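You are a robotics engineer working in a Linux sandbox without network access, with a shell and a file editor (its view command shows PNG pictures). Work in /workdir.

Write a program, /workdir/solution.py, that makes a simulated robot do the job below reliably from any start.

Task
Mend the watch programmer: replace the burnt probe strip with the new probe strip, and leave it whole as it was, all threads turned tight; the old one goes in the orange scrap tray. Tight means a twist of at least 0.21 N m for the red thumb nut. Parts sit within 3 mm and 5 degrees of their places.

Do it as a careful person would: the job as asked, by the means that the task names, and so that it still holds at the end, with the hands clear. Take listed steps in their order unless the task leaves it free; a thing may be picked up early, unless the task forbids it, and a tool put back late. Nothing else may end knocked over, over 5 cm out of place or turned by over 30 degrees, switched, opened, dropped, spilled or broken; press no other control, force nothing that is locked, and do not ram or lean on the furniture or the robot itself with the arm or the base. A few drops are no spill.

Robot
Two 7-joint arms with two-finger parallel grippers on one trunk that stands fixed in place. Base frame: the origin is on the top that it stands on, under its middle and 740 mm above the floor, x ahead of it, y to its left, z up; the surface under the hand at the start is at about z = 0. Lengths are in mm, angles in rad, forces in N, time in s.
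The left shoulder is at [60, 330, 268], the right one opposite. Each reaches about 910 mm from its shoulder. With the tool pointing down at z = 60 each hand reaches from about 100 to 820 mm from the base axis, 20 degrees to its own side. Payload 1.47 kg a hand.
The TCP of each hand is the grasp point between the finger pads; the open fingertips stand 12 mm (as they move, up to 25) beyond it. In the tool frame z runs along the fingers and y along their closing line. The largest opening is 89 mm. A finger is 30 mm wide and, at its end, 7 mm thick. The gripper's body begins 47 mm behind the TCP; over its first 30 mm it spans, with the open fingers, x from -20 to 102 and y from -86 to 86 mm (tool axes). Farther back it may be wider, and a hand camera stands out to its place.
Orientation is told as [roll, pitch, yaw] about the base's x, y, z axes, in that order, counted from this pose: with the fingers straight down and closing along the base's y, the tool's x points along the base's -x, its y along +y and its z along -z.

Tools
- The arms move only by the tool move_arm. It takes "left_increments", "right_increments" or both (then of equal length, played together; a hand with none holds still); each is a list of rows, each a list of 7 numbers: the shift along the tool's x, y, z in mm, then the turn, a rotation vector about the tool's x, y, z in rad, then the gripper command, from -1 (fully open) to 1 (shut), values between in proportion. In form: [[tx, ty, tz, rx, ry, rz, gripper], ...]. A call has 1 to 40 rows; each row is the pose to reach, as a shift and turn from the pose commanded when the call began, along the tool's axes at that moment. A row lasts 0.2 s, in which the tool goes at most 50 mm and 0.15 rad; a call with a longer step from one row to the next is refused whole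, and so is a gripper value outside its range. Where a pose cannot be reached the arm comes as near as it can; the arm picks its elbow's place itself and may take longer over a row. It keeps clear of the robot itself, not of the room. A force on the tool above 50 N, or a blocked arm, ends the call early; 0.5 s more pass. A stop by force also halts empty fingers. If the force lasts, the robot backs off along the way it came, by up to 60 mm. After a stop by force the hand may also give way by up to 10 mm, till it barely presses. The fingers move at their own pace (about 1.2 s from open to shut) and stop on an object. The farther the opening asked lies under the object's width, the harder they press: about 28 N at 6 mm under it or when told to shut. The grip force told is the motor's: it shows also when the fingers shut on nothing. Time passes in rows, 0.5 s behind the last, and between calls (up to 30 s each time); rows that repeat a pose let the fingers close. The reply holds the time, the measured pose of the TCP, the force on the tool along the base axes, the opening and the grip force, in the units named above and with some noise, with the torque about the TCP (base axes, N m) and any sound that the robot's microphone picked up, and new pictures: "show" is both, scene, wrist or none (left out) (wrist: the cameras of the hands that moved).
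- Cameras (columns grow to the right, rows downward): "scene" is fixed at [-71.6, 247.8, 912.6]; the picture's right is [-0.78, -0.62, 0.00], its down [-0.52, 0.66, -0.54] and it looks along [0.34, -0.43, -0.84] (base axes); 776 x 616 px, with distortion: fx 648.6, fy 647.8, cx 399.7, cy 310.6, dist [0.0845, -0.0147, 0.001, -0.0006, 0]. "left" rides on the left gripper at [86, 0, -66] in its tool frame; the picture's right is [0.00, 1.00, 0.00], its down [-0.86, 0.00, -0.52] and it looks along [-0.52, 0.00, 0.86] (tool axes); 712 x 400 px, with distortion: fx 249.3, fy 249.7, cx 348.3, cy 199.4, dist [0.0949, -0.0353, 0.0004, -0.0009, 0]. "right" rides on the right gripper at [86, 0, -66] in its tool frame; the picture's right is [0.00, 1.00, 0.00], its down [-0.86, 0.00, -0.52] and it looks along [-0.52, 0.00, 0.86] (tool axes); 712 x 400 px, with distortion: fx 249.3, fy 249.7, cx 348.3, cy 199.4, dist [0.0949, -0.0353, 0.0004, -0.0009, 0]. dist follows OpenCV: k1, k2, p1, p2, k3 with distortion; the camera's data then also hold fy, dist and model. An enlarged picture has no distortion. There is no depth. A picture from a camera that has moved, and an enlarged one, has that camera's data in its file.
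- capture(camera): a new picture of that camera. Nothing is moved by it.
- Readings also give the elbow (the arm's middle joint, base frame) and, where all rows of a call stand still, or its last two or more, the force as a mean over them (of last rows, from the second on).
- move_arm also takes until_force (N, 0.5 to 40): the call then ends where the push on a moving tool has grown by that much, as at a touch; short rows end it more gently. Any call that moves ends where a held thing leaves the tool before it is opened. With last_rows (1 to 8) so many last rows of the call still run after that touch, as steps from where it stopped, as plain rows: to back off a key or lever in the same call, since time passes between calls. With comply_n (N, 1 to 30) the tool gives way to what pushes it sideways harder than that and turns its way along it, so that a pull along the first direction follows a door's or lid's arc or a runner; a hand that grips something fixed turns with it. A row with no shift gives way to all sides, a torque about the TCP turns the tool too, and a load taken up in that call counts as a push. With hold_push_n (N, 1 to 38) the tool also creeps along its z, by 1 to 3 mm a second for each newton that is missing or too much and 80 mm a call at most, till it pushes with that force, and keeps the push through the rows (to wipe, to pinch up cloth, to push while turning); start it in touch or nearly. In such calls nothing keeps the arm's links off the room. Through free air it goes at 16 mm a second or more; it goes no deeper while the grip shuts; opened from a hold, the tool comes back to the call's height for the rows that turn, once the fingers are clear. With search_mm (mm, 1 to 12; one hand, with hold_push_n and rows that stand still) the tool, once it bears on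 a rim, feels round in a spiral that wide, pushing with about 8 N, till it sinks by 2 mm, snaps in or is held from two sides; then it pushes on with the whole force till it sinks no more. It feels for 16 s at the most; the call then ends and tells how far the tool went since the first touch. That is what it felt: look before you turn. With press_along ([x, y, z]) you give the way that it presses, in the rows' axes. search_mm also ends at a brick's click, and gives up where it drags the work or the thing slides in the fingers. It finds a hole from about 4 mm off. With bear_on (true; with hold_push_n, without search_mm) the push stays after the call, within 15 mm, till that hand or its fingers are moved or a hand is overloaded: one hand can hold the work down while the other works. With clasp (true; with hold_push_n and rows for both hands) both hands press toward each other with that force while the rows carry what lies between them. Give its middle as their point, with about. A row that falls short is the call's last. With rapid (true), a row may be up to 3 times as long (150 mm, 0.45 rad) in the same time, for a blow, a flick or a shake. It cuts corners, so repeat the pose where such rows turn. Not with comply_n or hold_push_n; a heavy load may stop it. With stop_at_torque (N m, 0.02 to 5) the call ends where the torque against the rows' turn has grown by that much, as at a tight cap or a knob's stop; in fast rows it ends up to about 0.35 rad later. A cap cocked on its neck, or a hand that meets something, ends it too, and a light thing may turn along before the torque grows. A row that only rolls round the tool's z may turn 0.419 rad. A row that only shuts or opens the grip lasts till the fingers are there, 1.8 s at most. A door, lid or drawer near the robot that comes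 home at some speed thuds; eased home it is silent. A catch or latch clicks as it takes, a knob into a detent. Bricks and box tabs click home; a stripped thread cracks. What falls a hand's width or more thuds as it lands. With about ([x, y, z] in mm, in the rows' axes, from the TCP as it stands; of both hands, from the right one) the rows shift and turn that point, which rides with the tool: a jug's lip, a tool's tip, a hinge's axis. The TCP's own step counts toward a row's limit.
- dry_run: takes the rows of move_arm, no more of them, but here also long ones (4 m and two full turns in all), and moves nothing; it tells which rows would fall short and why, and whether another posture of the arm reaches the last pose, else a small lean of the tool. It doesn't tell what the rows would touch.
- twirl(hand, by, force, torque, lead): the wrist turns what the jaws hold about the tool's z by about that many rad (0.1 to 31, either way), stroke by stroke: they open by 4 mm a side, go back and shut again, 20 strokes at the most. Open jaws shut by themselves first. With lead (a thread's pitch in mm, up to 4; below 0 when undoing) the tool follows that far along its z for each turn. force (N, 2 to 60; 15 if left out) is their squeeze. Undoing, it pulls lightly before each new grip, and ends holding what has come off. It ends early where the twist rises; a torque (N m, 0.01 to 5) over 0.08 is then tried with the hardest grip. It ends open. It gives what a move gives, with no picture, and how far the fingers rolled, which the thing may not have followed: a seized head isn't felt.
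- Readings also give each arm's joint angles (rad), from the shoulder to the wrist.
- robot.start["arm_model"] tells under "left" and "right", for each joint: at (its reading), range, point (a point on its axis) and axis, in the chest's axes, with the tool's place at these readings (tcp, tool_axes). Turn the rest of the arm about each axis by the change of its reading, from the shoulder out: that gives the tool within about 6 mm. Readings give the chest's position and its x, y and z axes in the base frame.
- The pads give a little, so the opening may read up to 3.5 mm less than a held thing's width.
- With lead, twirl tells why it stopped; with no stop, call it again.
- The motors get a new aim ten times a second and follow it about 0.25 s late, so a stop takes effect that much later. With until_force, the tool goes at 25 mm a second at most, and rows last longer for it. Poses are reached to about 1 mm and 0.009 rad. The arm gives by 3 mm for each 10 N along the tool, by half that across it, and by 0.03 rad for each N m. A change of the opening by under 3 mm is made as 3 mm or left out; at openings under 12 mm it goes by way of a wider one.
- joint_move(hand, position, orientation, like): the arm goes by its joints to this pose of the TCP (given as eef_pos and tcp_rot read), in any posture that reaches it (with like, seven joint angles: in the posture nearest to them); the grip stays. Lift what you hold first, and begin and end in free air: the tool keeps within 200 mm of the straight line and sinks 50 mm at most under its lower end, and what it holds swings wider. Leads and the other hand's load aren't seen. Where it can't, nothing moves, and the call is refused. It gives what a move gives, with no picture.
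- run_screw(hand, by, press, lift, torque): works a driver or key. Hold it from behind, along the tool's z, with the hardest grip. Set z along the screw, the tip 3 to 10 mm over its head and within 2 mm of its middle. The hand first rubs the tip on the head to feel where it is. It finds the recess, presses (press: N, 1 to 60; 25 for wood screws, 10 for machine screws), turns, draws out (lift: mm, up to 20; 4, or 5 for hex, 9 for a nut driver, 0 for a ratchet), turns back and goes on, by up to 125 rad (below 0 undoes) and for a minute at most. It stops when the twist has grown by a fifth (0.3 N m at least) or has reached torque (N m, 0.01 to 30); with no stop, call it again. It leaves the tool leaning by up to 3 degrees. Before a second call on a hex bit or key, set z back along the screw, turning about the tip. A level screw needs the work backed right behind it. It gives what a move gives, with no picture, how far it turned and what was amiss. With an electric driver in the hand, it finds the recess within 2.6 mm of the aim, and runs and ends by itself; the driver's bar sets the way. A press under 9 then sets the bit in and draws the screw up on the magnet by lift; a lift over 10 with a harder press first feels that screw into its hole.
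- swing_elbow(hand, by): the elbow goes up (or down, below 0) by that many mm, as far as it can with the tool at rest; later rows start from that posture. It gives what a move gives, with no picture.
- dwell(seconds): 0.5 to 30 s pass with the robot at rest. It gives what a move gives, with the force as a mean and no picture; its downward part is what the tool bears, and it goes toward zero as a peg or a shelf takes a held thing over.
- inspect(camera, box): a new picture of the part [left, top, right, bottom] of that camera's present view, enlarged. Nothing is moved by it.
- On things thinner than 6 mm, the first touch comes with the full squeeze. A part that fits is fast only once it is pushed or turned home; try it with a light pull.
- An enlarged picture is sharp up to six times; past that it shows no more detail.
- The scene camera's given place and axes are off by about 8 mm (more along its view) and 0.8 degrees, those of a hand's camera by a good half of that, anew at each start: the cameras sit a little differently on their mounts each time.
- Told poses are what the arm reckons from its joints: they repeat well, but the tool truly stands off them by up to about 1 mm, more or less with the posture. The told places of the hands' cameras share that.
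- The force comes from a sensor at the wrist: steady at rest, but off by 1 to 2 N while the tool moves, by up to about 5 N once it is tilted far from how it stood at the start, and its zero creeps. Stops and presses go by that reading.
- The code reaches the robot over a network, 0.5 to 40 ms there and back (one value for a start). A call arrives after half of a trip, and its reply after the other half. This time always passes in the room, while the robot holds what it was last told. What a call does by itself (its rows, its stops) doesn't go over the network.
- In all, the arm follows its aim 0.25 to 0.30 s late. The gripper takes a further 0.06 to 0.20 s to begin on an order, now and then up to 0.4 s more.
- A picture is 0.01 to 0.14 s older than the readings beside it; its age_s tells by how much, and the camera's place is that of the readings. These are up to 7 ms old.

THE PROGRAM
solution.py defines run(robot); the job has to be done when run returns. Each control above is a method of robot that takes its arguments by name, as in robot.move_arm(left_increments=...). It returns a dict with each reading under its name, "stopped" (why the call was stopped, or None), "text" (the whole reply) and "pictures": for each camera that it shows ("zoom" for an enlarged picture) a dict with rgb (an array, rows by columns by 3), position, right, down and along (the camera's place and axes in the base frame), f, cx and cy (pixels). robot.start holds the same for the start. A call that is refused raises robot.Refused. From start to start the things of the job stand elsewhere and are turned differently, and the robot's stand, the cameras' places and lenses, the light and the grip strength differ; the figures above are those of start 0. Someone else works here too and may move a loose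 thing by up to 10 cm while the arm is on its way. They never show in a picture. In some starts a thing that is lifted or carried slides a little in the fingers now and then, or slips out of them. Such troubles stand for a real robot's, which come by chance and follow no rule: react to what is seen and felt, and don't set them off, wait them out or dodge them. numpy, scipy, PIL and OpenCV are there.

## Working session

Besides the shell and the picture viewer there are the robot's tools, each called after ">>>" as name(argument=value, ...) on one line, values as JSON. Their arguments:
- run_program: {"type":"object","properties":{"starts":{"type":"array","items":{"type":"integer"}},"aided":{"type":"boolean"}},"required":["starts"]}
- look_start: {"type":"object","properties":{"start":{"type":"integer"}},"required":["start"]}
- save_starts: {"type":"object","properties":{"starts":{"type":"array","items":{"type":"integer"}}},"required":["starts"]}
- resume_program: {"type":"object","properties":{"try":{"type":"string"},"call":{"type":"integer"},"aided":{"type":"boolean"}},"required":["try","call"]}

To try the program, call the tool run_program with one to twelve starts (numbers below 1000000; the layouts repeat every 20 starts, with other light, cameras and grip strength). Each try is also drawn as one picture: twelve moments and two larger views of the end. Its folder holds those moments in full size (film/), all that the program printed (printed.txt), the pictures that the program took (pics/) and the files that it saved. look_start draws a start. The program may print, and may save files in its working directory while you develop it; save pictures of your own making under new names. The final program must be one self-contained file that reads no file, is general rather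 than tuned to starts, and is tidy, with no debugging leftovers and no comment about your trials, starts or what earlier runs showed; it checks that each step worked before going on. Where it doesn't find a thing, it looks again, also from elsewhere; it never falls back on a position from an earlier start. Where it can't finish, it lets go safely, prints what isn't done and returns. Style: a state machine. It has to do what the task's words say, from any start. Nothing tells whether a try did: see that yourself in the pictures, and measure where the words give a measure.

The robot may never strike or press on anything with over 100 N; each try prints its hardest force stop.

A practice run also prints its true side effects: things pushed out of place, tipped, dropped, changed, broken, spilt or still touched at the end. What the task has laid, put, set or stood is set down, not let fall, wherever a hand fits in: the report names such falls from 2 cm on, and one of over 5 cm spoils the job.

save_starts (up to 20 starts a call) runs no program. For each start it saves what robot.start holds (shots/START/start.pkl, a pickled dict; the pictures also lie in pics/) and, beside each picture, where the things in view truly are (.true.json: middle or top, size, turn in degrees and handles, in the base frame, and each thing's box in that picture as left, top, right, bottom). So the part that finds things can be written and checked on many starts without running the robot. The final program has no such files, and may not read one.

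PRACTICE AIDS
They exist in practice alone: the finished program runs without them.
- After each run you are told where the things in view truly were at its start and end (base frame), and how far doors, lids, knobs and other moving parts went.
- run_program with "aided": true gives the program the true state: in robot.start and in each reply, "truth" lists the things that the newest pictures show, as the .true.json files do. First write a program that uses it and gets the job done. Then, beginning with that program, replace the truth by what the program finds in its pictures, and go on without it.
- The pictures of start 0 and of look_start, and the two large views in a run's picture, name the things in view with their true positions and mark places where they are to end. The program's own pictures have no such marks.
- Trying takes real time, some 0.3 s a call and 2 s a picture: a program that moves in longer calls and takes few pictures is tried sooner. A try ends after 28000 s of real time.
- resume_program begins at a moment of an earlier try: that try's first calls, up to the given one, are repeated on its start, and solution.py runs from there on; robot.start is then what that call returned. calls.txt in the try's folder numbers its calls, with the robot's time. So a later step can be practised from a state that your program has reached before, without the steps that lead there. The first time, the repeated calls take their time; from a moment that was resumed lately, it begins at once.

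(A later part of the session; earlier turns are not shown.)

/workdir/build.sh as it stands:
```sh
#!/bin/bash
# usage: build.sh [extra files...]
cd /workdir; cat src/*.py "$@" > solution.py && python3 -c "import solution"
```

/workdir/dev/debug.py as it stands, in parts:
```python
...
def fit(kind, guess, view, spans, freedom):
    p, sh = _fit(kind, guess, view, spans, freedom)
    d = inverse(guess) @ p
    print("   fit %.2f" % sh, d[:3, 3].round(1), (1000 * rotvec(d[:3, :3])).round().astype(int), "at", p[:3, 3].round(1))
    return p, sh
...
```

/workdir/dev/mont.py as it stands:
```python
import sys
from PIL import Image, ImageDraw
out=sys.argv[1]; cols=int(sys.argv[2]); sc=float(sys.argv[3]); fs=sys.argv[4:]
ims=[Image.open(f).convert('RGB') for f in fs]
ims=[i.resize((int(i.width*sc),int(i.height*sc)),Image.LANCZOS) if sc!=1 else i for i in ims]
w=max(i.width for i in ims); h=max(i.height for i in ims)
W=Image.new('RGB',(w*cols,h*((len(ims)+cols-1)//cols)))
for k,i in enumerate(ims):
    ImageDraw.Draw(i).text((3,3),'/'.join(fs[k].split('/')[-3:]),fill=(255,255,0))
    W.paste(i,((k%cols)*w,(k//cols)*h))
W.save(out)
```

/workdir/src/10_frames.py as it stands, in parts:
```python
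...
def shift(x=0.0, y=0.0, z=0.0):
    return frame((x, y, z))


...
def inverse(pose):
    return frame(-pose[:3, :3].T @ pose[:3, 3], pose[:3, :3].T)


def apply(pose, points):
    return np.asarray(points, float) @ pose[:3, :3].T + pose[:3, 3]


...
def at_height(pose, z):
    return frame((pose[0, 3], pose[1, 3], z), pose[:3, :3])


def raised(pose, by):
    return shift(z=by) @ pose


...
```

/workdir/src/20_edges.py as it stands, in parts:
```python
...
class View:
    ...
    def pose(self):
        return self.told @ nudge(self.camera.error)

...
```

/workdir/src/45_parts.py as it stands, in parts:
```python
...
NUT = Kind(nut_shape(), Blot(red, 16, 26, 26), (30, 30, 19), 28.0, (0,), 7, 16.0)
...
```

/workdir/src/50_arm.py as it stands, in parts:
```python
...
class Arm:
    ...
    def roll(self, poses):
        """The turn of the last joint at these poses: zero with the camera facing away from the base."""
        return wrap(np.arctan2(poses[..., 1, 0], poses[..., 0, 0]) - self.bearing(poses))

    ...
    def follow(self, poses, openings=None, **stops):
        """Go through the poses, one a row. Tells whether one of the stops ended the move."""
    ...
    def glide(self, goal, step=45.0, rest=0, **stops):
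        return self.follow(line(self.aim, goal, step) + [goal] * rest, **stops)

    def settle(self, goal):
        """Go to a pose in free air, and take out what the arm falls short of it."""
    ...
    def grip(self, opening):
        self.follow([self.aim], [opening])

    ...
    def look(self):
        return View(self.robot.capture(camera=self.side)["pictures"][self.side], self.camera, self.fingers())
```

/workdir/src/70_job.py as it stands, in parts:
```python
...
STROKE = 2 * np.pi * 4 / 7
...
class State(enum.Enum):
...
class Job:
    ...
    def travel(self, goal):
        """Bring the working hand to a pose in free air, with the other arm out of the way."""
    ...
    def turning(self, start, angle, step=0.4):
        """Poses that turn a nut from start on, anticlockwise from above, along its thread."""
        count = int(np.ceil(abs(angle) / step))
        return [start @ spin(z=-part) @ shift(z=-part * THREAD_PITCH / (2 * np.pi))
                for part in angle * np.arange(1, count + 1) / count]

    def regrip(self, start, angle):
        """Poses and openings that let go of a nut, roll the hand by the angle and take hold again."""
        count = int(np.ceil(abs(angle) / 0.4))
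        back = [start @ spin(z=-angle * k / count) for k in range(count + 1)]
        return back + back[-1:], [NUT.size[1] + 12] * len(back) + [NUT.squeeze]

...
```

>>> run_program(starts=[0,5], aided=true)

```text
start 0: the program ran to its end; ended at 470 s after 242 calls; force stops 0; side effects: pg nut is still touched; picture: runs/014_start0/film.png
truly, at the start (base frame, mm): new probe strip middle [305.0, 151.0, 10.0], turned -171.0 degrees; nest plate middle [230.0, -105.0, 53.0], turned -90.0 degrees; clamp bar middle [230.0, -105.0, 75.0], turned -90.0 degrees; blue watch module middle [230.0, -30.0, 60.0], turned -90.0 degrees; blue watch module middle [230.0, -80.0, 60.0], turned -90.0 degrees; blue watch module middle [230.0, -130.0, 60.0], turned -90.0 degrees; blue watch module middle [230.0, -180.0, 60.0], turned -90.0 degrees; red thumb nut middle [230.0, 10.0, 93.0], turned -90.0 degrees; red thumb nut middle [230.0, -220.0, 93.0], turned -90.0 degrees; orange scrap tray top [280.0, -425.0, 4.0], turned -90.0 degrees; leaflet middle [497.0, -151.0, 133.0], turned -93.0 degrees; orange scrap tray middle [280.0, -425.0, 17.0], turned -90.0 degrees
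truly, at the end (base frame, mm): nest plate middle [230.0, -105.0, 53.0], turned -90.0 degrees; clamp bar middle [230.0, -106.0, 75.0], turned -90.0 degrees; blue watch module middle [229.0, -30.0, 61.0], turned -90.0 degrees; blue watch module middle [229.0, -80.0, 61.0], turned -90.0 degrees; blue watch module middle [229.0, -130.0, 61.0], turned -90.0 degrees; blue watch module middle [230.0, -181.0, 61.0], turned -90.0 degrees; red thumb nut middle [276.0, 330.0, 604.0], turned 27.0 degrees; red thumb nut middle [338.0, 64.0, 10.0], turned -77.0 degrees; burnt probe strip middle [287.0, -418.0, 14.0], turned 94.0 degrees; orange scrap tray top [280.0, -425.0, 4.0], turned -90.0 degrees
 90 roll 0.6
   fit 0.88 [ 4.1 -0.7 -0. ] [  0   0 -35] at [304.2 152.1  -0. ]
   fit 0.88 [ 1.2 -0.  -0. ] [ 0  0 31] at [304.2 152.1  -0. ]
[160 351s] GRASP  
[167 359s] CARRY  
   fit 0.87 [-0.3 -0.6 -0.2] [0 5 3] at [ 230.4 -104.7   52.1]
[170 365s] LOWER  
   probe (0, 0) False [-0.3 -0.2 -1.2] [ 0.1  0.1 -1.3] [-0.02 -0.04  0.05]
   down [-0.6 -0.1  0.3] [ 0.2  0.  -1.3] [0.01 0.02 0.  ]
[175 371s] RELEASE  
[177 374s] VERIFY  
   fit 0.91 [-0.1  0.2 -0. ] [ 0  0 -1] at [ 230.  -104.3   35. ]
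The new probe strip is on the programmer.
[178 374s] SIGHT nest plate left tool [28. -0.] roll -1.4 -> SEAT [ 230. -106.] -90 roll -0.4
   fit 0.93 [-0.1  0.1  0.1] [ 0 -1  0] at [496.4 267.5   0.1]
   fit 0.92 [-0.1  0.1  0.1] [ 0 -1  1] at [496.4 267.5   0.1]
[183 383s] GRASP  
[190 391s] CARRY  
   fit 0.94 [-0.2 -0.1 -0.6] [ 0  0 -1] at [ 227.8 -104.9  111. ]
[193 398s] LOWER  
   probe (0, 0) False [  0.1  -0.2 -48.9] [-0.4 -0.2 -2.2] [-0.04 -0.07  0.  ]
   down [ 0.2 -0.1 -0.2] [-0.4 -0.3 -1.9] [-0.09 -0.11 -0.04]
[199 408s] RELEASE  
[201 411s] VERIFY  
   fit 0.86 [ 0.2 -0.4  0.1] [0 0 4] at [ 229.2 -105.9   47.1]
The nest plate is on the programmer.
[202 411s] SIGHT clamp bar left tool [30. -0.] roll 0.3 -> SEAT [ 230. -106.] -90 roll -0.4
   fit 0.96 [-0.  -0.1 -0. ] [0 0 0] at [275.9 255.1  -0. ]
   fit 0.96 [ 3.  -0.1 -0. ] [ 0  0 -3] at [275.9 255.1  -0. ]
[204 415s] GRASP  
[211 424s] CARRY  
   fit 0.98 [ 1.6 -0.1  0.5] [  0 -19   3] at [ 228.  -107.8  103.2]
[214 430s] LOWER  
   probe (0, 0) False [ -0.6  -0.6 -23.7] [-0.5 -0.1 -1.7] [-0.04 -0.08  0.  ]
   down [ 0.1 -0.1 -1.7] [-0.4 -0.2 -1.3] [-0.02 -0.07  0.  ]
[220 438s] RELEASE  
[222 441s] VERIFY  
   fit 0.87 [ 1.2 -0.3 -0. ] [ 0  0 -1] at [ 229.3 -106.9   66. ]
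The clamp bar is on the programmer.
[223 441s] SIGHT left thumb nut left tool [ 0. -0.] roll -0.3 -> SEAT [230.   9.] 169 roll 1.8
   fit 0.99 [-1.3 -0.   0. ] [ 0  0 34] at [142.9  95.9   0. ]
   fit 0.99 [0.  0.2 0. ] [   0    0 -189] at [142.9  95.9   0. ]
[225 444s] GRASP  
[232 453s] CARRY  
   fit 1.00 [ 1.4  2.8 -0.3] [ -3  -1 -44] at [227.7   5.7 110.7]
[235 459s] LOWER  
   probe (0, 0) False [ -0.    0.3 -12.8] [-0.9  0.6  2.8] [ 0.06 -0.06  0.  ]
   down [-0.   0.1 -4.8] [-0.2 -0.3  0.3] [ 0.05 -0.04  0.  ]
Setback in LOWER: the left thumb nut stops short of its place
[240 465s] RECOVER  
[240 465s] WITHDRAW  
Not done: the left thumb nut is not on the programmer.
Not done: the right thumb nut is not on the programmer.

start 5: the program ran to its end; ended at 349 s after 158 calls; force stops 0; side effects: pg burnt is still touched; picture: runs/014_start5/film.png
truly, at the start (base frame, mm): new probe strip middle [269.0, 280.0, 10.0], turned 133.0 degrees; nest plate middle [280.0, -5.0, 53.0], turned -90.0 degrees; clamp bar middle [280.0, -5.0, 75.0], turned -90.0 degrees; blue watch module middle [280.0, 70.0, 60.0], turned -90.0 degrees; blue watch module middle [280.0, 20.0, 60.0], turned -90.0 degrees; blue watch module middle [280.0, -30.0, 60.0], turned -90.0 degrees; blue watch module middle [280.0, -80.0, 60.0], turned -90.0 degrees; red thumb nut middle [280.0, 110.0, 93.0], turned -90.0 degrees; red thumb nut middle [280.0, -120.0, 93.0], turned -90.0 degrees; orange scrap tray top [330.0, -325.0, 4.0], turned -90.0 degrees; leaflet middle [528.0, -48.0, 133.0], turned -92.0 degrees; orange scrap tray middle [330.0, -325.0, 17.0], turned -90.0 degrees
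truly, at the end (base frame, mm): new probe strip middle [269.0, 280.0, 10.0], turned 133.0 degrees; nest plate middle [495.0, 341.0, 6.0], turned -45.0 degrees; clamp bar middle [348.0, 341.0, 9.0], turned -45.0 degrees; blue watch module middle [442.0, 394.0, 14.0], turned -45.0 degrees; blue watch module middle [477.0, 358.0, 14.0], turned -45.0 degrees; blue watch module middle [512.0, 322.0, 14.0], turned -45.0 degrees; blue watch module middle [547.0, 287.0, 14.0], turned -45.0 degrees; red thumb nut middle [144.0, 97.0, 10.0], turned -107.0 degrees; red thumb nut middle [144.0, -95.0, 10.0], turned -87.0 degrees; burnt probe strip middle [263.0, -329.0, 600.0], turned 180.0 degrees; orange scrap tray top [330.0, -325.0, 4.0], turned -90.0 degrees
-0.7 -0.1] [ 2 -1 16] at [145.3  95.2  12. ]
[58 145s] LOWER  
   down [ 0.4  0.1 -1.1] [ 0.1 -0.2  0.3] [-0.02  0.03  0.  ]
[60 148s] RELEASE  
[62 151s] VERIFY  
   fit 0.90 [-0.3 -0.8  0. ] [0 0 3] at [143.6  95.3   0. ]
The left thumb nut is on the table.
[63 151s] SIGHT right thumb nut right tool [ 0. -0.] roll -1.8 -> TABLE [144. -96.] 15 roll -0.4
   fit 0.92 [-0.3 -0.6 -0. ] [  0   0 -18] at [ 280.  -120.6   84. ]
[65 157s] GRASP  
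[72 165s] UNSCREW  
[87 232s] CARRY  
   fit 0.94 [-0.3 -1.6 -0.1] [ 2 -1 46] at [143.9 -98.2  11.8]
[90 238s] LOWER  
   down [ 0.1 -0.  -0.1] [0.  0.4 0.3] [-0.07  0.    0.  ]
[92 241s] RELEASE  
[94 244s] VERIFY  
   fit 0.96 [0.1 0.2 0. ] [ 0  0 20] at [144.  -95.8   0. ]
The right thumb nut is on the table.
[95 244s] SIGHT clamp bar left tool [30. -0.] roll -0.5 -> TABLE [347. 341.] -45 roll -0.8
   fit 0.85 [-0.6 -0.  -0.1] [ 0  0 -9] at [279.1  -5.   65.9]
[100 254s] GRASP  
[105 261s] CARRY  
   fit 0.98 [-1.1 -0.7 -1. ] [ 0 10  3] at [345.2 341.4  10.7]
[108 268s] LOWER  
   down [0.  0.2 0.8] [ 0.2  0.  -1.2] [0.   0.1  0.02]
[110 272s] RELEASE  
[112 275s] VERIFY  
   fit 0.98 [ 0.2  0.1 -0.1] [ 0  0 -3] at [346.9 341.1  -0.1]
The clamp bar is on the table.
[113 275s] SIGHT nest plate left tool [28. -0.] roll -0.5 -> TABLE [492. 340.] -45 roll -0.8
   fit 0.86 [-0.4 -0.2  0. ] [ 0  0 -2] at [278.8  -5.2  47. ]
[115 279s] GRASP  
[122 287s] CARRY  
   fit 0.85 [ 0.1 -0.6 -0.2] [ 0 -3 -2] at [493.3 339.5  14.4]
[125 296s] LOWER  
   down [ 1.1 -1.4 -0.4] [-0.2  0.1 -1.2] [0.04 0.18 0.08]
[127 299s] RELEASE  
[129 302s] VERIFY  
   fit 0.84 [1.1 1.5 0.1] [ 0  0 -7] at [494.  340.1   0.1]
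The nest plate is on the table.
[130 302s] SIGHT burnt probe strip right tool [-15.   0.] roll 0.6 -> TRAY [ 332. -328.] -90 roll 1.5
   fit 0.72 [ 0.1 -0.  -0. ] [ 0  0 -1] at [280.5  -6.1  35. ]
[135 312s] GRASP  
[142 320s] CARRY  
   tray 0.21621555089950562 [ 332. -250.] 0.06544984694978735
   tray 0.22489456832408905 [ 336. -357.] 1.5053464798451093
   tray 0.1962580680847168 [ 278. -259.] 0.26179938779914946
Setback in CARRY: the hand doesn't get over the tray
[156 345s] RECOVER  
[156 345s] WITHDRAW  
Not done: the burnt probe strip is not in the scrap tray.
Not done: the new probe strip is not on the programmer.
Not done: the nest plate is not on the programmer.
Not done: the clamp bar is not on the programmer.
Not done: the left thumb nut is not on the programmer.
Not done: the right thumb nut is not on the programmer.
```

```bash
cd /workdir && cat runs/014_start0/printed.txt | head -150; ls runs/014_start0/pics | tail -50 | tr '\n' ' '
```

```text
[0 0s] SURVEY  
[13 16s] CALIBRATE  
[33 54s] SIGHT left thumb nut right tool [-0. -0.] roll -1.8 -> TABLE [144.  96.] 40 roll 0.2
   fit 0.93 [-0.2 -0.2 -0. ] [0 0 1] at [229.9  11.   84. ]
[35 63s] GRASP  
[42 72s] UNSCREW  
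[57 141s] CARRY  
   fit 0.97 [1.  0.4 0. ] [  0   1 -58] at [144.7  97.1  11. ]
[60 146s] LOWER  
   down [ 0.4 -0.2  0.4] [-0.1  0.   0.1] [ 0.   -0.03  0.  ]
[62 150s] RELEASE  
[64 152s] VERIFY  
   fit 0.82 [ 0.3  0.7 -0. ] [  0   0 -20] at [143.8  96.7  -0. ]
The left thumb nut is on the table.
[65 152s] SIGHT right thumb nut right tool [-0. -0.] roll -1.8 -> TABLE [336.  64.] 25 roll -0.2
   fit 0.94 [-0.1 -0.  -0. ] [ 0  0 19] at [ 230.3 -219.1   84. ]
[67 160s] GRASP  
[74 168s] UNSCREW  
[89 239s] CARRY  
   fit 0.96 [1.6 0.7 0. ] [  1  -1 -41] at [338.3  65.8  12.4]
[92 245s] LOWER  
   down [ 1.4  0.4 -0.2] [-0.1  0.2  0.1] [-0.02 -0.01  0.01]
[94 249s] RELEASE  
[96 252s] VERIFY  
   fit 0.92 [ 1.6 -0.1 -0. ] [ 0  0 -5] at [337.5  64.6  -0. ]
The right thumb nut is on the table.
[97 252s] SIGHT clamp bar left tool [30. -0.] roll -0.4 -> TABLE [274. 256.] 0 roll 0.3
   fit 0.81 [-0.4  0.1 -0.1] [ 0  0 -8] at [ 229.6 -105.3   65.9]
[102 262s] GRASP  
[109 271s] CARRY  
   fit 0.95 [-1.3 -0.7 -1.7] [0 9 2] at [273.2 254.8   9.5]
[112 278s] LOWER  
   down [1.1 0.7 0.9] [-0.5 -0.2 -1.9] [ 0.03 -0.13  0.01]
[114 281s] RELEASE  
[116 284s] VERIFY  
   fit 0.95 [ 2.  -0.8 -0. ] [ 0  0 -4] at [276.  255.2  -0. ]
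The clamp bar is on the table.
[117 284s] SIGHT nest plate left tool [28. -0.] roll -0.4 -> TABLE [496. 268.] -90 roll -1.4
   fit 0.90 [-0.2 -0.  -0. ] [ 0 -1 -2] at [ 229.5 -105.5   47. ]
[119 289s] GRASP  
[126 296s] CARRY  
   fit 0.94 [-0.   0.1 -0.4] [0 4 0] at [496.  267.7  10.9]
[129 305s] LOWER  
   down [ 0.6 -0.5 -0.1] [-0.3 -0.1 -2.3] [-0.04 -0.05  0.  ]
[131 308s] RELEASE  
[133 311s] VERIFY  
   fit 0.94 [0.6 0.3 0.1] [0 0 0] at [496.2 267.4   0.1]
The nest plate is on the table.
[134 311s] SIGHT burnt probe strip right tool [-15.   0.] roll 0.6 -> TRAY [ 280. -424.] 90 roll -1.1
   fit 0.79 [ 0.5 -0.  -0. ] [0 0 2] at [ 230.2 -104.7   35. ]
[139 319s] GRASP  
[146 327s] CARRY  
   tray 0.21901752054691315 [ 301. -496.] 0.0
   fit 0.73 [ 2.  -0.3  1. ] [ 0 -2  1] at [ 286.6 -413.4   15.2]
[153 339s] LOWER  
   down [ 0.5  0.9 -0.5] [-0.2  0.4  0. ] [-0.16  0.02 -0.02]
[155 342s] RELEASE  
[157 345s] VERIFY  
   fit 0.81 [-1.7  1.3 -0. ] [ 0  0 -2] at [ 286.8 -417.8    4. ]
The burnt probe strip is in the scrap tray.
[158 345s] SIGHT new probe strip right tool [15.  0.] roll -0.9 -> SEAT [ 230. -104.] 90 roll 0.6
   fit 0.88 [ 4.1 -0.7 -0. ] [  0   0 -35] at [304.2 152.1  -0. ]
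   fit 0.88 [ 1.2 -0.  -0. ] [ 0  0 31] at [304.2 152.1  -0. ]
[160 351s] GRASP  
[167 359s] CARRY  
   fit 0.87 [-0.3 -0.6 -0.2] [0 5 3] at [ 230.4 -104.7   52.1]
[170 365s] LOWER  
   probe (0, 0) False [-0.3 -0.2 -1.2] [ 0.1  0.1 -1.3] [-0.02 -0.04  0.05]
   down [-0.6 -0.1  0.3] [ 0.2  0.  -1.3] [0.01 0.02 0.  ]
[175 371s] RELEASE  
[177 374s] VERIFY  
   fit 0.91 [-0.1  0.2 -0. ] [ 0  0 -1] at [ 230.  -104.3   35. ]
The new probe strip is on the programmer.
[178 374s] SIGHT nest plate left tool [28. -0.] roll -1.4 -> SEAT [ 230. -106.] -90 roll -0.4
   fit 0.93 [-0.1  0.1  0.1] [ 0 -1  0] at [496.4 267.5   0.1]
   fit 0.92 [-0.1  0.1  0.1] [ 0 -1  1] at [496.4 267.5   0.1]
[183 383s] GRASP  
[190 391s] CARRY  
   fit 0.94 [-0.2 -0.1 -0.6] [ 0  0 -1] at [ 227.8 -104.9  111. ]
[193 398s] LOWER  
   probe (0, 0) False [  0.1  -0.2 -48.9] [-0.4 -0.2 -2.2] [-0.04 -0.07  0.  ]
   down [ 0.2 -0.1 -0.2] [-0.4 -0.3 -1.9] [-0.09 -0.11 -0.04]
[199 408s] RELEASE  
[201 411s] VERIFY  
   fit 0.86 [ 0.2 -0.4  0.1] [0 0 4] at [ 229.2 -105.9   47.1]
The nest plate is on the programmer.
[202 411s] SIGHT clamp bar left tool [30. -0.] roll 0.3 -> SEAT [ 230. -106.] -90 roll -0.4
   fit 0.96 [-0.  -0.1 -0. ] [0 0 0] at [275.9 255.1  -0. ]
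   fit 0.96 [ 3.  -0.1 -0. ] [ 0  0 -3] at [275.9 255.1  -0. ]
[204 415s] GRASP  
[211 424s] CARRY  
   fit 0.98 [ 1.6 -0.1  0.5] [  0 -19   3] at [ 228.  -107.8  103.2]
[214 430s] LOWER  
   probe (0, 0) False [ -0.6  -0.6 -23.7] [-0.5 -0.1 -1.7] [-0.04 -0.08  0.  ]
   down [ 0.1 -0.1 -1.7] [-0.4 -0.2 -1.3] [-0.02 -0.07  0.  ]
[220 438s] RELEASE  
[222 441s] VERIFY  
   fit 0.87 [ 1.2 -0.3 -0. ] [ 0  0 -1] at [ 229.3 -106.9   66. ]
The clamp bar is on the programmer.
[223 441s] SIGHT left thumb nut left tool [ 0. -0.] roll -0.3 -> SEAT [230.   9.] 169 roll 1.8
   fit 0.99 [-1.3 -0.   0. ] [ 0  0 34] at [142.9  95.9   0. ]
   fit 0.99 [0.  0.2 0. ] [   0    0 -189] at [142.9  95.9   0. ]
[225 444s] GRASP  
[232 453s] CARRY  
   fit 1.00 [ 1.4  2.8 -0.3] [ -3  -1 -44] at [227.7   5.7 110.7]
[235 459s] LOWER  
   probe (0, 0) False [ -0.    0.3 -12.8] [-0.9  0.6  2.8] [ 0.06 -0.06  0.  ]
   down [-0.   0.1 -4.8] [-0.2 -0.3  0.3] [ 0.05 -0.04  0.  ]
Setback in LOWER: the left thumb nut stops short of its place
[240 465s] RECOVER  
[240 465s] WITHDRAW  
Not done: the left thumb nut is not on the programmer.
Not done: the right thumb nut is not on the programmer.
121_right.json 121_right.png 127_right.json 127_right.png 132_left.json 132_left.png 144_left.json 144_left.png 149_left.json 149_left.png 151_left.json 151_left.png 162_left.json 162_left.png 168_left.json 168_left.png 173_right.json 173_right.png 184_right.json 184_right.png 185_scene.json 185_scene.png 186_left.json 186_left.png 188_right.json 188_right.png 193_right.json 193_right.png 195_right.json 195_right.png 206_right.json 206_right.png 215_right.json 215_right.png 220_left.json 220_left.png 231_left.json 231_left.png 240_left.json 240_left.png 242_left.json 242_left.png 253_left.json 253_left.png 263_left.json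 263_left.png 265_left.json 265_left.png 275_left.json 275_left.png 
```

View /workdir/runs/014_start0/film.png

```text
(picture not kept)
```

```bash
cd /workdir && tail -22 runs/014_start0/calls.txt | cut -c1-260; python3 dev/mont.py m0.png 2 1.0 runs/014_start0/pics/265_left.png runs/014_start0/pics/275_left.png runs/014_start0/pics/184_right.png runs/014_start0/pics/188_right.png runs/014_start0/pics/231_left.png runs/014_start0/pics/253_left.png
```

```text
221 439.2 s move_arm
222 440.9 s move_arm
223 441.0 s capture
224 444.5 s move_arm
225 444.5 s capture
226 444.8 s dry_run
227 446.1 s move_arm
228 447.2 s move_arm
229 448.2 s move_arm
230 449.1 s move_arm
231 451.1 s move_arm
232 453.2 s move_arm
233 454.3 s move_arm
234 459.1 s move_arm
235 459.1 s capture
236 460.2 s move_arm
237 461.2 s move_arm
238 462.1 s move_arm
239 464.1 s move_arm
240 465.4 s move_arm
241 467.1 s move_arm
242 469.5 s joint_move
```

View /workdir/m0.png

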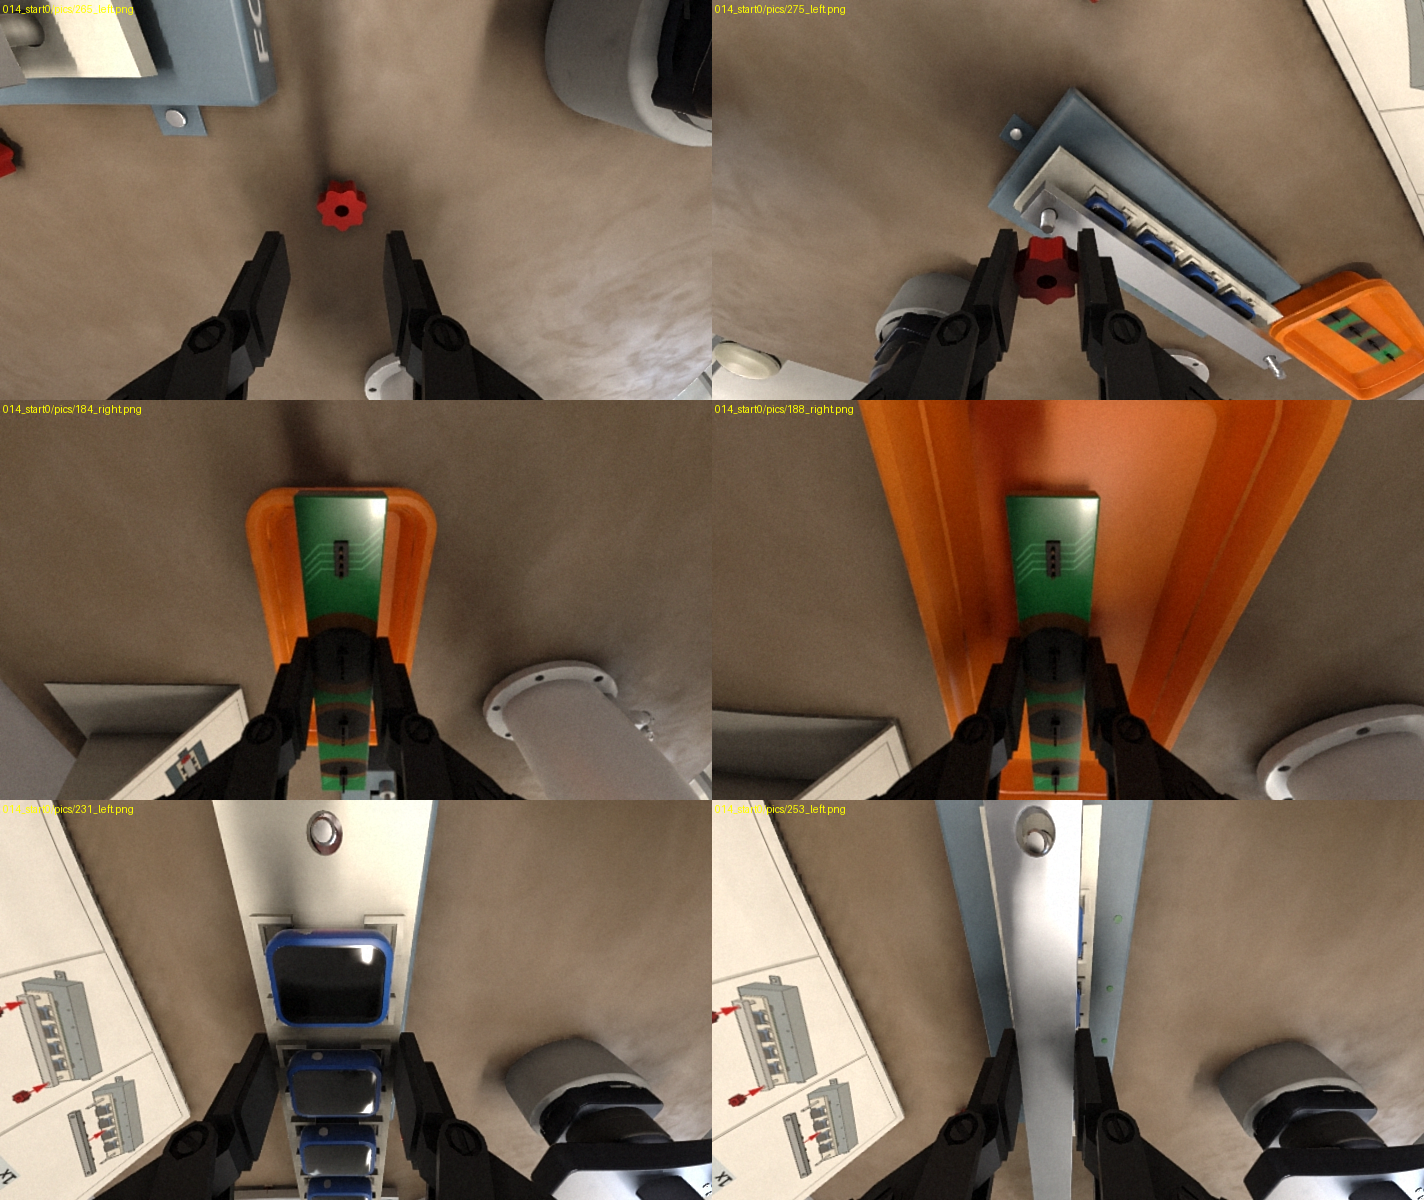

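```bash
cd /workdir && cat > dev/x1.py <<'EOF'
RESUME=("014_start0", 240)
def prepare(job, state):
    arm = job.arm
    def rep(tag):
        nut = arm.pose @ job.held
        print(f"{job.robot.n} {tag:10s} nut {nut[:3,3].round(2)} aimz {(arm.aim@job.held)[2,3]:.2f} roll {arm.roll(arm.pose):.2f} F {arm.force} T {arm.torque} w {arm.width}")
    print("held", job.held[:3,3], "dev", (job.device_for[arm] @ job.part.seat)[:3,3])
    arm.follow([arm.aim]*3); rep("rest")
    for k in range(3):
        arm.follow([raised(arm.aim,-0.7)]*4); rep("push")
    for k in range(6):
        arm.follow(job.turning(arm.aim, -STROKE/3, 0.3)+[job.turning(arm.aim, -STROKE/3, 0.3)[-1]]*2); rep("turn")
        if k%3==2:
            rest=arm.aim
            arm.follow([raised(rest,2)]*4); rep("pull2")
            arm.follow([raised(rest,4)]*4); rep("pull4")
            arm.follow([rest]*4); rep("back")
            v=arm.look()
            arm.follow(*job.regrip(arm.aim, STROKE)); rep("regrip")
    v=arm.look()
    return State.END
EOF
./build.sh dev/debug.py dev/x1.py
```

```text
(no output)
```

>>> resume_program(try="runs/014_start0", call=240, aided=true)

```text
start 0: the program ran to its end; ended at 498 s after 21 calls; force stops 0; side effects: none; picture: runs/015_start0/film.png
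truly, at the start (base frame, mm): new probe strip middle [305.0, 151.0, 10.0], turned -171.0 degrees; nest plate middle [230.0, -105.0, 53.0], turned -90.0 degrees; clamp bar middle [230.0, -105.0, 75.0], turned -90.0 degrees; blue watch module middle [230.0, -30.0, 60.0], turned -90.0 degrees; blue watch module middle [230.0, -80.0, 60.0], turned -90.0 degrees; blue watch module middle [230.0, -130.0, 60.0], turned -90.0 degrees; blue watch module middle [230.0, -180.0, 60.0], turned -90.0 degrees; red thumb nut middle [230.0, 10.0, 93.0], turned -90.0 degrees; red thumb nut middle [230.0, -220.0, 93.0], turned -90.0 degrees; orange scrap tray top [280.0, -425.0, 4.0], turned -90.0 degrees; leaflet middle [497.0, -151.0, 133.0], turned -93.0 degrees; orange scrap tray middle [280.0, -425.0, 17.0], turned -90.0 degrees
truly, at the end (base frame, mm): nest plate middle [230.0, -105.0, 53.0], turned -90.0 degrees; clamp bar middle [230.0, -106.0, 75.0], turned -90.0 degrees; blue watch module middle [229.0, -30.0, 61.0], turned -90.0 degrees; blue watch module middle [229.0, -80.0, 61.0], turned -90.0 degrees; blue watch module middle [229.0, -130.0, 61.0], turned -90.0 degrees; blue watch module middle [230.0, -181.0, 61.0], turned -90.0 degrees; red thumb nut middle [403.0, 79.0, 10.0], turned 158.0 degrees; red thumb nut middle [338.0, 64.0, 10.0], turned -77.0 degrees; burnt probe strip middle [287.0, -418.0, 14.0], turned 94.0 degrees; orange scrap tray top [280.0, -425.0, 4.0], turned -90.0 degrees; leaflet middle [497.0, -151.0, 133.0], turned -93.0 degrees
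held [-3.05  0.73 28.29] dev [229.76   9.32  84.  ]
241 rest       nut [229.91   9.33  96.81] aimz 96.80 roll 1.79 F [-0.46 -0.41  0.35] T [ 0.04 -0.06  0.  ] w 28.4
242 push       nut [230.11   9.13  96.71] aimz 96.10 roll 1.79 F [-0.88  0.4   2.7 ] T [ 0.04 -0.06  0.  ] w 28.4
243 push       nut [230.15   9.03  96.71] aimz 95.40 roll 1.79 F [-0.65  0.14  2.72] T [ 0.05 -0.03  0.  ] w 28.4
244 push       nut [230.15   8.95  96.71] aimz 94.70 roll 1.79 F [-0.38 -0.13  4.49] T [ 0.03 -0.07  0.  ] w 28.4
245 turn       nut [229.13  11.81  96.71] aimz 94.45 roll 0.60 F [ 0.02 -0.45  4.04] T [ 0.03 -0.08  0.  ] w 28.4
246 turn       nut [231.71  14.06  96.69] aimz 94.22 roll -0.60 F [-0.52 -0.27  4.04] T [ 0.04 -0.07  0.  ] w 28.4
247 turn       nut [234.81  12.87  96.62] aimz 94.00 roll -1.80 F [-0.49 -0.68  4.26] T [ 0.04 -0.09 -0.01] w 28.4
248 pull2      nut [234.2   13.28  96.72] aimz 96.00 roll -1.79 F [ 0.13 -0.89  2.59] T [ 0.   -0.09  0.  ] w 28.4
249 pull4      nut [233.9   13.81  98.02] aimz 98.00 roll -1.79 F [-0.62 -0.14  0.01] T [ 0.   -0.08  0.  ] w 28.4
250 back       nut [234.4   13.18  96.62] aimz 94.00 roll -1.79 F [-1.5   1.31  6.16] T [ 0.09 -0.06 -0.01] w 28.4
252 regrip     nut [230.08  10.01  94.39] aimz 93.99 roll 1.80 F [-0.7 -0.2  0.1] T [ 0.04 -0.11  0.  ] w 22.4
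253 turn       nut [228.68  13.4   94.19] aimz 93.74 roll 0.59 F [-0.7  -0.11  0.2 ] T [ 0.05 -0.09  0.  ] w 22.4
254 turn       nut [231.06  15.61  93.9 ] aimz 93.51 roll -0.60 F [-0.55 -0.25  0.04] T [ 0.06 -0.09  0.  ] w 22.4
255 turn       nut [234.28  13.71  93.7 ] aimz 93.29 roll -1.79 F [-0.62 -0.25  0.13] T [ 0.05 -0.08  0.  ] w 22.4
256 pull2      nut [234.38  13.71  95.7 ] aimz 95.29 roll -1.79 F [-0.65 -0.27  0.03] T [ 0.05 -0.11  0.  ] w 22.4
257 pull4      nut [234.18  14.01  97.5 ] aimz 97.29 roll -1.79 F [-0.7  -0.26  0.05] T [ 0.04 -0.1   0.  ] w 22.4
258 back       nut [234.28  13.71  93.5 ] aimz 93.29 roll -1.79 F [-0.55 -0.29  0.08] T [ 0.04 -0.07  0.  ] w 22.4
260 regrip     nut [229.54   9.77  93.31] aimz 93.28 roll 1.80 F [-0.7 -0.2  0.1] T [ 0.04 -0.1   0.01] w 22.4
```

```bash
cd /workdir && cat > dev/x1.py <<'EOF'
RESUME=("014_start0", 225)
def true_of(job, name, near):
    c=[t for t in job.robot.truth if name in t["name"]]
    c=[np.array(t.get("middle")) for t in c if t.get("middle") is not None]
    return min(c,key=lambda p:np.linalg.norm(p-near)) if c else None
def prepare(job, state):
    arm = job.arm
    def rep(tag):
        v=arm.look()
        nut = arm.pose @ job.held
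        t=true_of(job,"nut",nut[:3,3])
        print(f"{job.robot.n} {tag:10s} tcp {arm.pose[:3,3].round(2)} aim {arm.aim[:3,3].round(2)} true {t} in tool {apply(inverse(arm.pose),t)} F {arm.force} w {arm.width}")
        return v
    print(arm.camera.error, job.part.pose[:3,3])
    rep("hover")
    print(job.robot.truth[0])
    kind=NUT
    tool = job.part.pose @ inverse(job.held)
    arm.opening = kind.opening
    arm.glide(raised(tool, 45)); rep("45")
    arm.settle(raised(tool, 22)); rep("22")
    arm.glide(tool, step=3.5, until_force=7); rep("0")
    arm.grip(kind.squeeze); v=rep("grip")
    arm.glide(raised(arm.aim, 13), step=5, until_force=15); v=rep("lift")
    fit(NUT, arm.pose@job.held, v, (3, 3, 3, 0, 0, 0), (2, 2, 3.0, 0.01, 0.01, 0.1))
    job.holding=True; job.part.place=None
    job.travel(raised(job.goal, 28) @ inverse(job.held)); v=rep("over")
    fit(NUT, arm.pose@job.held, v, (3, 3, 3, 0, 0, 0), (2, 2, 3.0, 0.01, 0.01, 0.1))
    return State.END
EOF
./build.sh dev/debug.py dev/x1.py
```

```text
(no output)
```

>>> resume_program(try="runs/014_start0", call=225, aided=true)

```text
start 0: the program crashed; ended at 445 s after 1 calls; force stops 0; side effects: none; picture: runs/016_start0/film.png
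truly, at the start (base frame, mm): new probe strip middle [305.0, 151.0, 10.0], turned -171.0 degrees; nest plate middle [230.0, -105.0, 53.0], turned -90.0 degrees; clamp bar middle [230.0, -105.0, 75.0], turned -90.0 degrees; blue watch module middle [230.0, -30.0, 60.0], turned -90.0 degrees; blue watch module middle [230.0, -80.0, 60.0], turned -90.0 degrees; blue watch module middle [230.0, -130.0, 60.0], turned -90.0 degrees; blue watch module middle [230.0, -180.0, 60.0], turned -90.0 degrees; red thumb nut middle [230.0, 10.0, 93.0], turned -90.0 degrees; red thumb nut middle [230.0, -220.0, 93.0], turned -90.0 degrees; orange scrap tray top [280.0, -425.0, 4.0], turned -90.0 degrees; leaflet middle [497.0, -151.0, 133.0], turned -93.0 degrees; orange scrap tray middle [280.0, -425.0, 17.0], turned -90.0 degrees
truly, at the end (base frame, mm): nest plate middle [230.0, -105.0, 53.0], turned -90.0 degrees; clamp bar middle [230.0, -106.0, 75.0], turned -90.0 degrees; blue watch module middle [229.0, -30.0, 61.0], turned -90.0 degrees; blue watch module middle [229.0, -80.0, 61.0], turned -90.0 degrees; blue watch module middle [229.0, -130.0, 61.0], turned -90.0 degrees; blue watch module middle [230.0, -181.0, 61.0], turned -90.0 degrees; red thumb nut middle [143.0, 96.0, 10.0], turned -63.0 degrees; red thumb nut middle [338.0, 64.0, 10.0], turned -77.0 degrees; burnt probe strip middle [287.0, -418.0, 14.0], turned 94.0 degrees; orange scrap tray top [280.0, -425.0, 4.0], turned -90.0 degrees; leaflet middle [497.0, -151.0, 133.0], turned -93.0 degrees
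[ 6.75  1.5   2.84 -0.   -0.01  0.  ] [142.88  95.91   0.  ]
Traceback (most recent call last):
  File "solution.py", line 1421, in run
    if "prepare" in globals(): state = prepare(job, state) or state
                                       ~~~~~~~^^^^^^^^^^^^
  File "solution.py", line 1449, in prepare
    rep("hover")
    ~~~^^^^^^^^^
  File "solution.py", line 1446, in rep
    print(f"{job.robot.n} {tag:10s} tcp {arm.pose[:3,3].round(2)} aim {arm.aim[:3,3].round(2)} true {t} in tool {apply(inverse(arm.pose),t)} F {arm.force} w {arm.width}")
                                                                                                                 ~~~~~^^^^^^^^^^^^^^^^^^^^^
  File "solution.py", line 81, in apply
    return np.asarray(points, float) @ pose[:3, :3].T + pose[:3, 3]
           ~~~~~~~~~~~~~~~~~~~~~~~~~~^~~~~~~~~~~~~~~~
ValueError: matmul: Input operand 0 does not have enough dimensions (has 0, gufunc core with signature (n?,k),(k,m?)->(n?,m?) requires 1)
```

```bash
cd /workdir; ls shots/0 shots/0/pics | head -20; python3 - <<'EOF'
import json,glob
f=sorted(glob.glob('/workdir/shots/0/pics/*.true.json'))[0]
d=json.load(open(f))
print(type(d), (d if isinstance(d,list) else list(d.items()))[:2])
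EOF
grep -n "truth" dev/collect.py dev/lib.py | head; ls runs/016_start0 runs/016_start0/pics | head -20
```

```text
shots/0:
pics
start.pkl

shots/0/pics:
000_left.json
000_left.png
000_left.true.json
000_right.json
000_right.png
000_right.true.json
000_scene.json
000_scene.png
000_scene.true.json
<class 'dict'> [('time_s', 0.0), ('things', [{'name': 'new probe strip', 'centre': [305.0, 151.0, 10.0], 'size': [190.0, 30.0, 20.0], 'yaw': -171.0, 'tilt': 0, 'foot_top_z': [0.0, 20.0], 'box': [471, -78, 525, 121]}, {'name': 'nest plate', 'centre': [230.0, -105.0, 53.0], 'size': [256.0, 54.0, 12.0], 'yaw': -90.0, 'tilt': 0, 'foot_top_z': [47.0, 58.0], 'box': [121, -50, 401, -17]}, {'name': 'clamp bar', 'centre': [230.0, -105.0, 75.0], 'size': [256.0, 24.0, 18.0], 'yaw': -90.0, 'tilt': 0, 'foot_top_z': [66.0, 84.0], 'box': [99, -77, 407, -46]}, {'name': 'blue watch module', 'centre': [230.0, -30.0, 60.0], 'size': [33.0, 39.0, 11.0], 'yaw': -90.0, 'tilt': 0, 'foot_top_z': [55.0, 66.0], 'box': [325, -47, 361, -32]}, {'name': 'blue watch module', 'centre': [230.0, -80.0, 60.0], 'size': [33.0, 39.0, 11.0], 'yaw': -90.0, 'tilt': 0, 'foot_top_z': [55.0, 66.0], 'box': [269, -48, 307, -31]}, {'name': 'blue watch module', 'centre': [230.0, -130.0, 60.0], 'size': [33.0, 39.0, 11.0], 'yaw': -90.0, 'tilt': 0, 'foot_top_z': [55.0, 66.0], 'box': [213, -49, 253, -32]}, {'name': 'blue watch module', 'centre': [230.0, -180.0, 60.0], 'size': [33.0, 39.0, 11.0], 'yaw': -90.0, 'tilt': 0, 'foot_top_z': [55.0, 66.0], 'box': [156, -48, 197, -33]}, {'name': 'red thumb nut', 'centre': [230.0, 10.0, 93.0], 'size': [30.0, 30.0, 19.0], 'yaw': -90.0, 'tilt': 0, 'foot_top_z': [84.0, 103.0], 'box': [374, -77, 414, -49]}, {'name': 'red thumb nut', 'centre': [230.0, -220.0, 93.0], 'size': [30.0, 30.0, 19.0],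 'yaw': -90.0, 'tilt': 0, 'foot_top_z': [84.0, 103.0], 'box': [72, -76, 124, -46]}, {'name': 'orange scrap tray', 'top': [280.0, -425.0, 4.0], 'size': [226.0, 86.0], 'yaw': -90.0}, {'name': 'leaflet', 'centre': [497.0, -151.0, 133.0], 'size': [420.0, 193.0, 265.0], 'yaw': -93.0, 'tilt': 0, 'foot_top_z': [0.0, 265.0], 'box': [-43, 114, 441, 380]}, {'name': 'orange scrap tray', 'centre': [280.0, -425.0, 17.0], 'size': [260.0, 120.0, 34.0], 'yaw': -90.0, 'tilt': 0, 'foot_top_z': [0.0, 34.0], 'box': [-57, -65, 122, 97]}])]
dev/collect.py:6:    T = {t["name"]: t for t in robot.start["truth"] if "centre" in t}
dev/collect.py:7:    nuts = [t for t in robot.start["truth"] if "nest plate" in t["name"] and "centre" in t]
dev/collect.py:9:    log = {"D": D, "views": [], "truth": list(robot.start["truth"])}
dev/collect.py:13:        log["views"].append((tag, a.side, a.pose, a.width)); log["truth"] += r.get("truth", [])
dev/lib.py:40:    for t in log['truth']:
runs/016_start0:
calls.txt
film
film.png
pics
printed.txt
solution.py

runs/016_start0/pics:
266_left.json
266_left.png
267_left.json
267_left.png
```

```bash
cd /workdir && cat >> dev/debug.py <<'EOF'
def true_of(job, name, near):
    c=[t for t in job.robot.truth if name in t["name"] and "centre" in t]
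    return min(c,key=lambda t:np.linalg.norm(np.array(t["centre"])-near)) if c else None
EOF
cat > dev/x1.py <<'EOF'
RESUME=("014_start0", 225)
def prepare(job, state):
    arm = job.arm
    def rep(tag):
        v=arm.look()
        nut = arm.pose @ job.held
        t=true_of(job,"nut",nut[:3,3])
        print(f"{job.robot.n} {tag:10s} tcp {arm.pose[:3,3].round(2)} aim {arm.aim[:3,3].round(2)} true {t and (t['centre'],t['foot_top_z'],t['tilt'])} F {arm.force} w {arm.width}")
        return v
    print(arm.camera.error, job.part.pose[:3,3])
    rep("hover")
    kind=NUT
    tool = job.part.pose @ inverse(job.held)
    arm.opening = kind.opening
    arm.glide(raised(tool, 45)); rep("45")
    arm.settle(raised(tool, 22)); rep("22")
    arm.glide(tool, step=3.5, until_force=7); rep("0")
    arm.grip(kind.squeeze); v=rep("grip")
    arm.glide(raised(arm.aim, 13), step=5, until_force=15); v=rep("lift")
    fit(NUT, arm.pose@job.held, v, (3, 3, 3, 0, 0, 0), (2, 2, 3.0, 0.01, 0.01, 0.1))
    job.holding=True; job.part.place=None
    job.travel(raised(job.goal, 28) @ inverse(job.held)); v=rep("over")
    fit(NUT, arm.pose@job.held, v, (3, 3, 3, 0, 0, 0), (2, 2, 3.0, 0.01, 0.01, 0.1))
    return State.END
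EOF
./build.sh dev/debug.py dev/x1.py
```

```text
(no output)
```

>>> resume_program(try="runs/014_start0", call=225, aided=true)

```text
start 0: the program ran to its end; ended at 458 s after 14 calls; force stops 0; side effects: pg nut is still touched; picture: runs/017_start0/film.png
truly, at the start (base frame, mm): new probe strip middle [305.0, 151.0, 10.0], turned -171.0 degrees; nest plate middle [230.0, -105.0, 53.0], turned -90.0 degrees; clamp bar middle [230.0, -105.0, 75.0], turned -90.0 degrees; blue watch module middle [230.0, -30.0, 60.0], turned -90.0 degrees; blue watch module middle [230.0, -80.0, 60.0], turned -90.0 degrees; blue watch module middle [230.0, -130.0, 60.0], turned -90.0 degrees; blue watch module middle [230.0, -180.0, 60.0], turned -90.0 degrees; red thumb nut middle [230.0, 10.0, 93.0], turned -90.0 degrees; red thumb nut middle [230.0, -220.0, 93.0], turned -90.0 degrees; orange scrap tray top [280.0, -425.0, 4.0], turned -90.0 degrees; leaflet middle [497.0, -151.0, 133.0], turned -93.0 degrees; orange scrap tray middle [280.0, -425.0, 17.0], turned -90.0 degrees
truly, at the end (base frame, mm): nest plate middle [230.0, -105.0, 53.0], turned -90.0 degrees; clamp bar middle [230.0, -106.0, 75.0], turned -90.0 degrees; blue watch module middle [229.0, -30.0, 61.0], turned -90.0 degrees; blue watch module middle [229.0, -80.0, 61.0], turned -90.0 degrees; blue watch module middle [229.0, -130.0, 61.0], turned -90.0 degrees; blue watch module middle [230.0, -181.0, 61.0], turned -90.0 degrees; red thumb nut middle [230.0, 8.0, 122.0], turned 66.0 degrees; red thumb nut middle [338.0, 64.0, 10.0], turned -77.0 degrees; burnt probe strip middle [287.0, -418.0, 14.0], turned 94.0 degrees; orange scrap tray top [280.0, -425.0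, 4.0], turned -90.0 degrees; leaflet middle [497.0, -151.0, 133.0], turned -93.0 degrees
[ 6.75  1.5   2.84 -0.   -0.01  0.  ] [142.88  95.91   0.  ]
226 hover      tcp [144.8  97.   77.8] aim [143.84  96.71  78.  ] true ([143.0, 96.0, 10.0], [0.0, 19.0], 0) F [-0.74 -0.18  0.18] w 45.6
228 45         tcp [142.8  96.4  72.5] aim [142.88  95.91  73.  ] true ([143.0, 96.0, 10.0], [0.0, 19.0], 0) F [-0.4 -0.3  0.3] w 51.6
231 22         tcp [143.2  95.7  49.5] aim [142.88  95.91  50.  ] true ([143.0, 96.0, 10.0], [0.0, 19.0], 0) F [-0.4 -0.3  0.2] w 51.6
233 0          tcp [142.8  95.8  27.6] aim [142.88  95.91  28.  ] true ([143.0, 96.0, 10.0], [0.0, 19.0], 0) F [-0.5 -0.3  0.2] w 51.6
235 grip       tcp [142.8  95.8  27.6] aim [142.88  95.91  28.  ] true ([143.0, 96.0, 10.0], [0.0, 19.0], 0) F [-0.51 -0.3   0.25] w 28.8
237 lift       tcp [143.5  95.4  40.8] aim [142.88  95.91  41.  ] true ([144.0, 96.0, 23.0], [13.0, 32.0], 0) F [-0.6 -0.3 -0.3] w 28.8
   fit 1.00 [ 0.8  0.6 -0.2] [  2  -2 -27] at [143.7  96.3  12.6]
239 over       tcp [230.    8.7 139.8] aim [229.76   9.32 140.  ] true ([230.0, 8.0, 122.0], [112.0, 131.0], 0) F [-0.5 -0.3  0. ] w 28.8
   fit 1.00 [0.5 1.8 0.1] [1 0 1] at [229.1   7.  111.9]
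```

```bash
cd /workdir && cat > dev/x1.py <<'EOF'
RESUME=("014_start0", 225)
def prepare(job, state):
    arm = job.arm
    def rep(tag, look=False):
        t=None
        if look:
            v=arm.look()
            t=true_of(job,"nut",arm.pose[:3,3])
        print(f"{job.robot.n} {tag:10s} tcp-dev {(arm.pose[:3,3]-job.goal[:3,3]).round(2)} foot {arm.pose[2,3]-28:.1f} true {t and (t['centre'],t['foot_top_z'],t['tilt'])} F {arm.force} w {arm.width}")
    kind=NUT
    tool = job.part.pose @ inverse(job.held)
    arm.opening = kind.opening
    arm.glide(raised(tool, 45))
    arm.settle(raised(tool, 22))
    arm.glide(tool, step=3.5, until_force=7)
    arm.grip(kind.squeeze)
    arm.glide(raised(arm.aim, 13), step=5, until_force=15)
    job.holding=True; job.part.place=None
    job.travel(raised(job.goal, 28) @ inverse(job.held)); rep("over", True)
    home = job.goal @ inverse(job.held)
    for dx,dy in [(0,0),(7,0),(5,0),(3,0),(2,0),(1,0),(-1,0),(-2,0),(-3,0),(0,1),(0,2),(0,3),(0,-1),(0,-2),(0,-3)]:
        t=shift(dx,dy)@home
        arm.glide(raised(at_height(arm.aim, t[2,3]),20))
        arm.settle(raised(t,20))
        s=arm.glide(raised(t,4),step=1.0,until_force=3)
        rep(f"{dx},{dy} {s}", dx in(0,7) and dy==0)
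    return State.END
EOF
./build.sh dev/debug.py dev/x1.py
```

```text
(no output)
```

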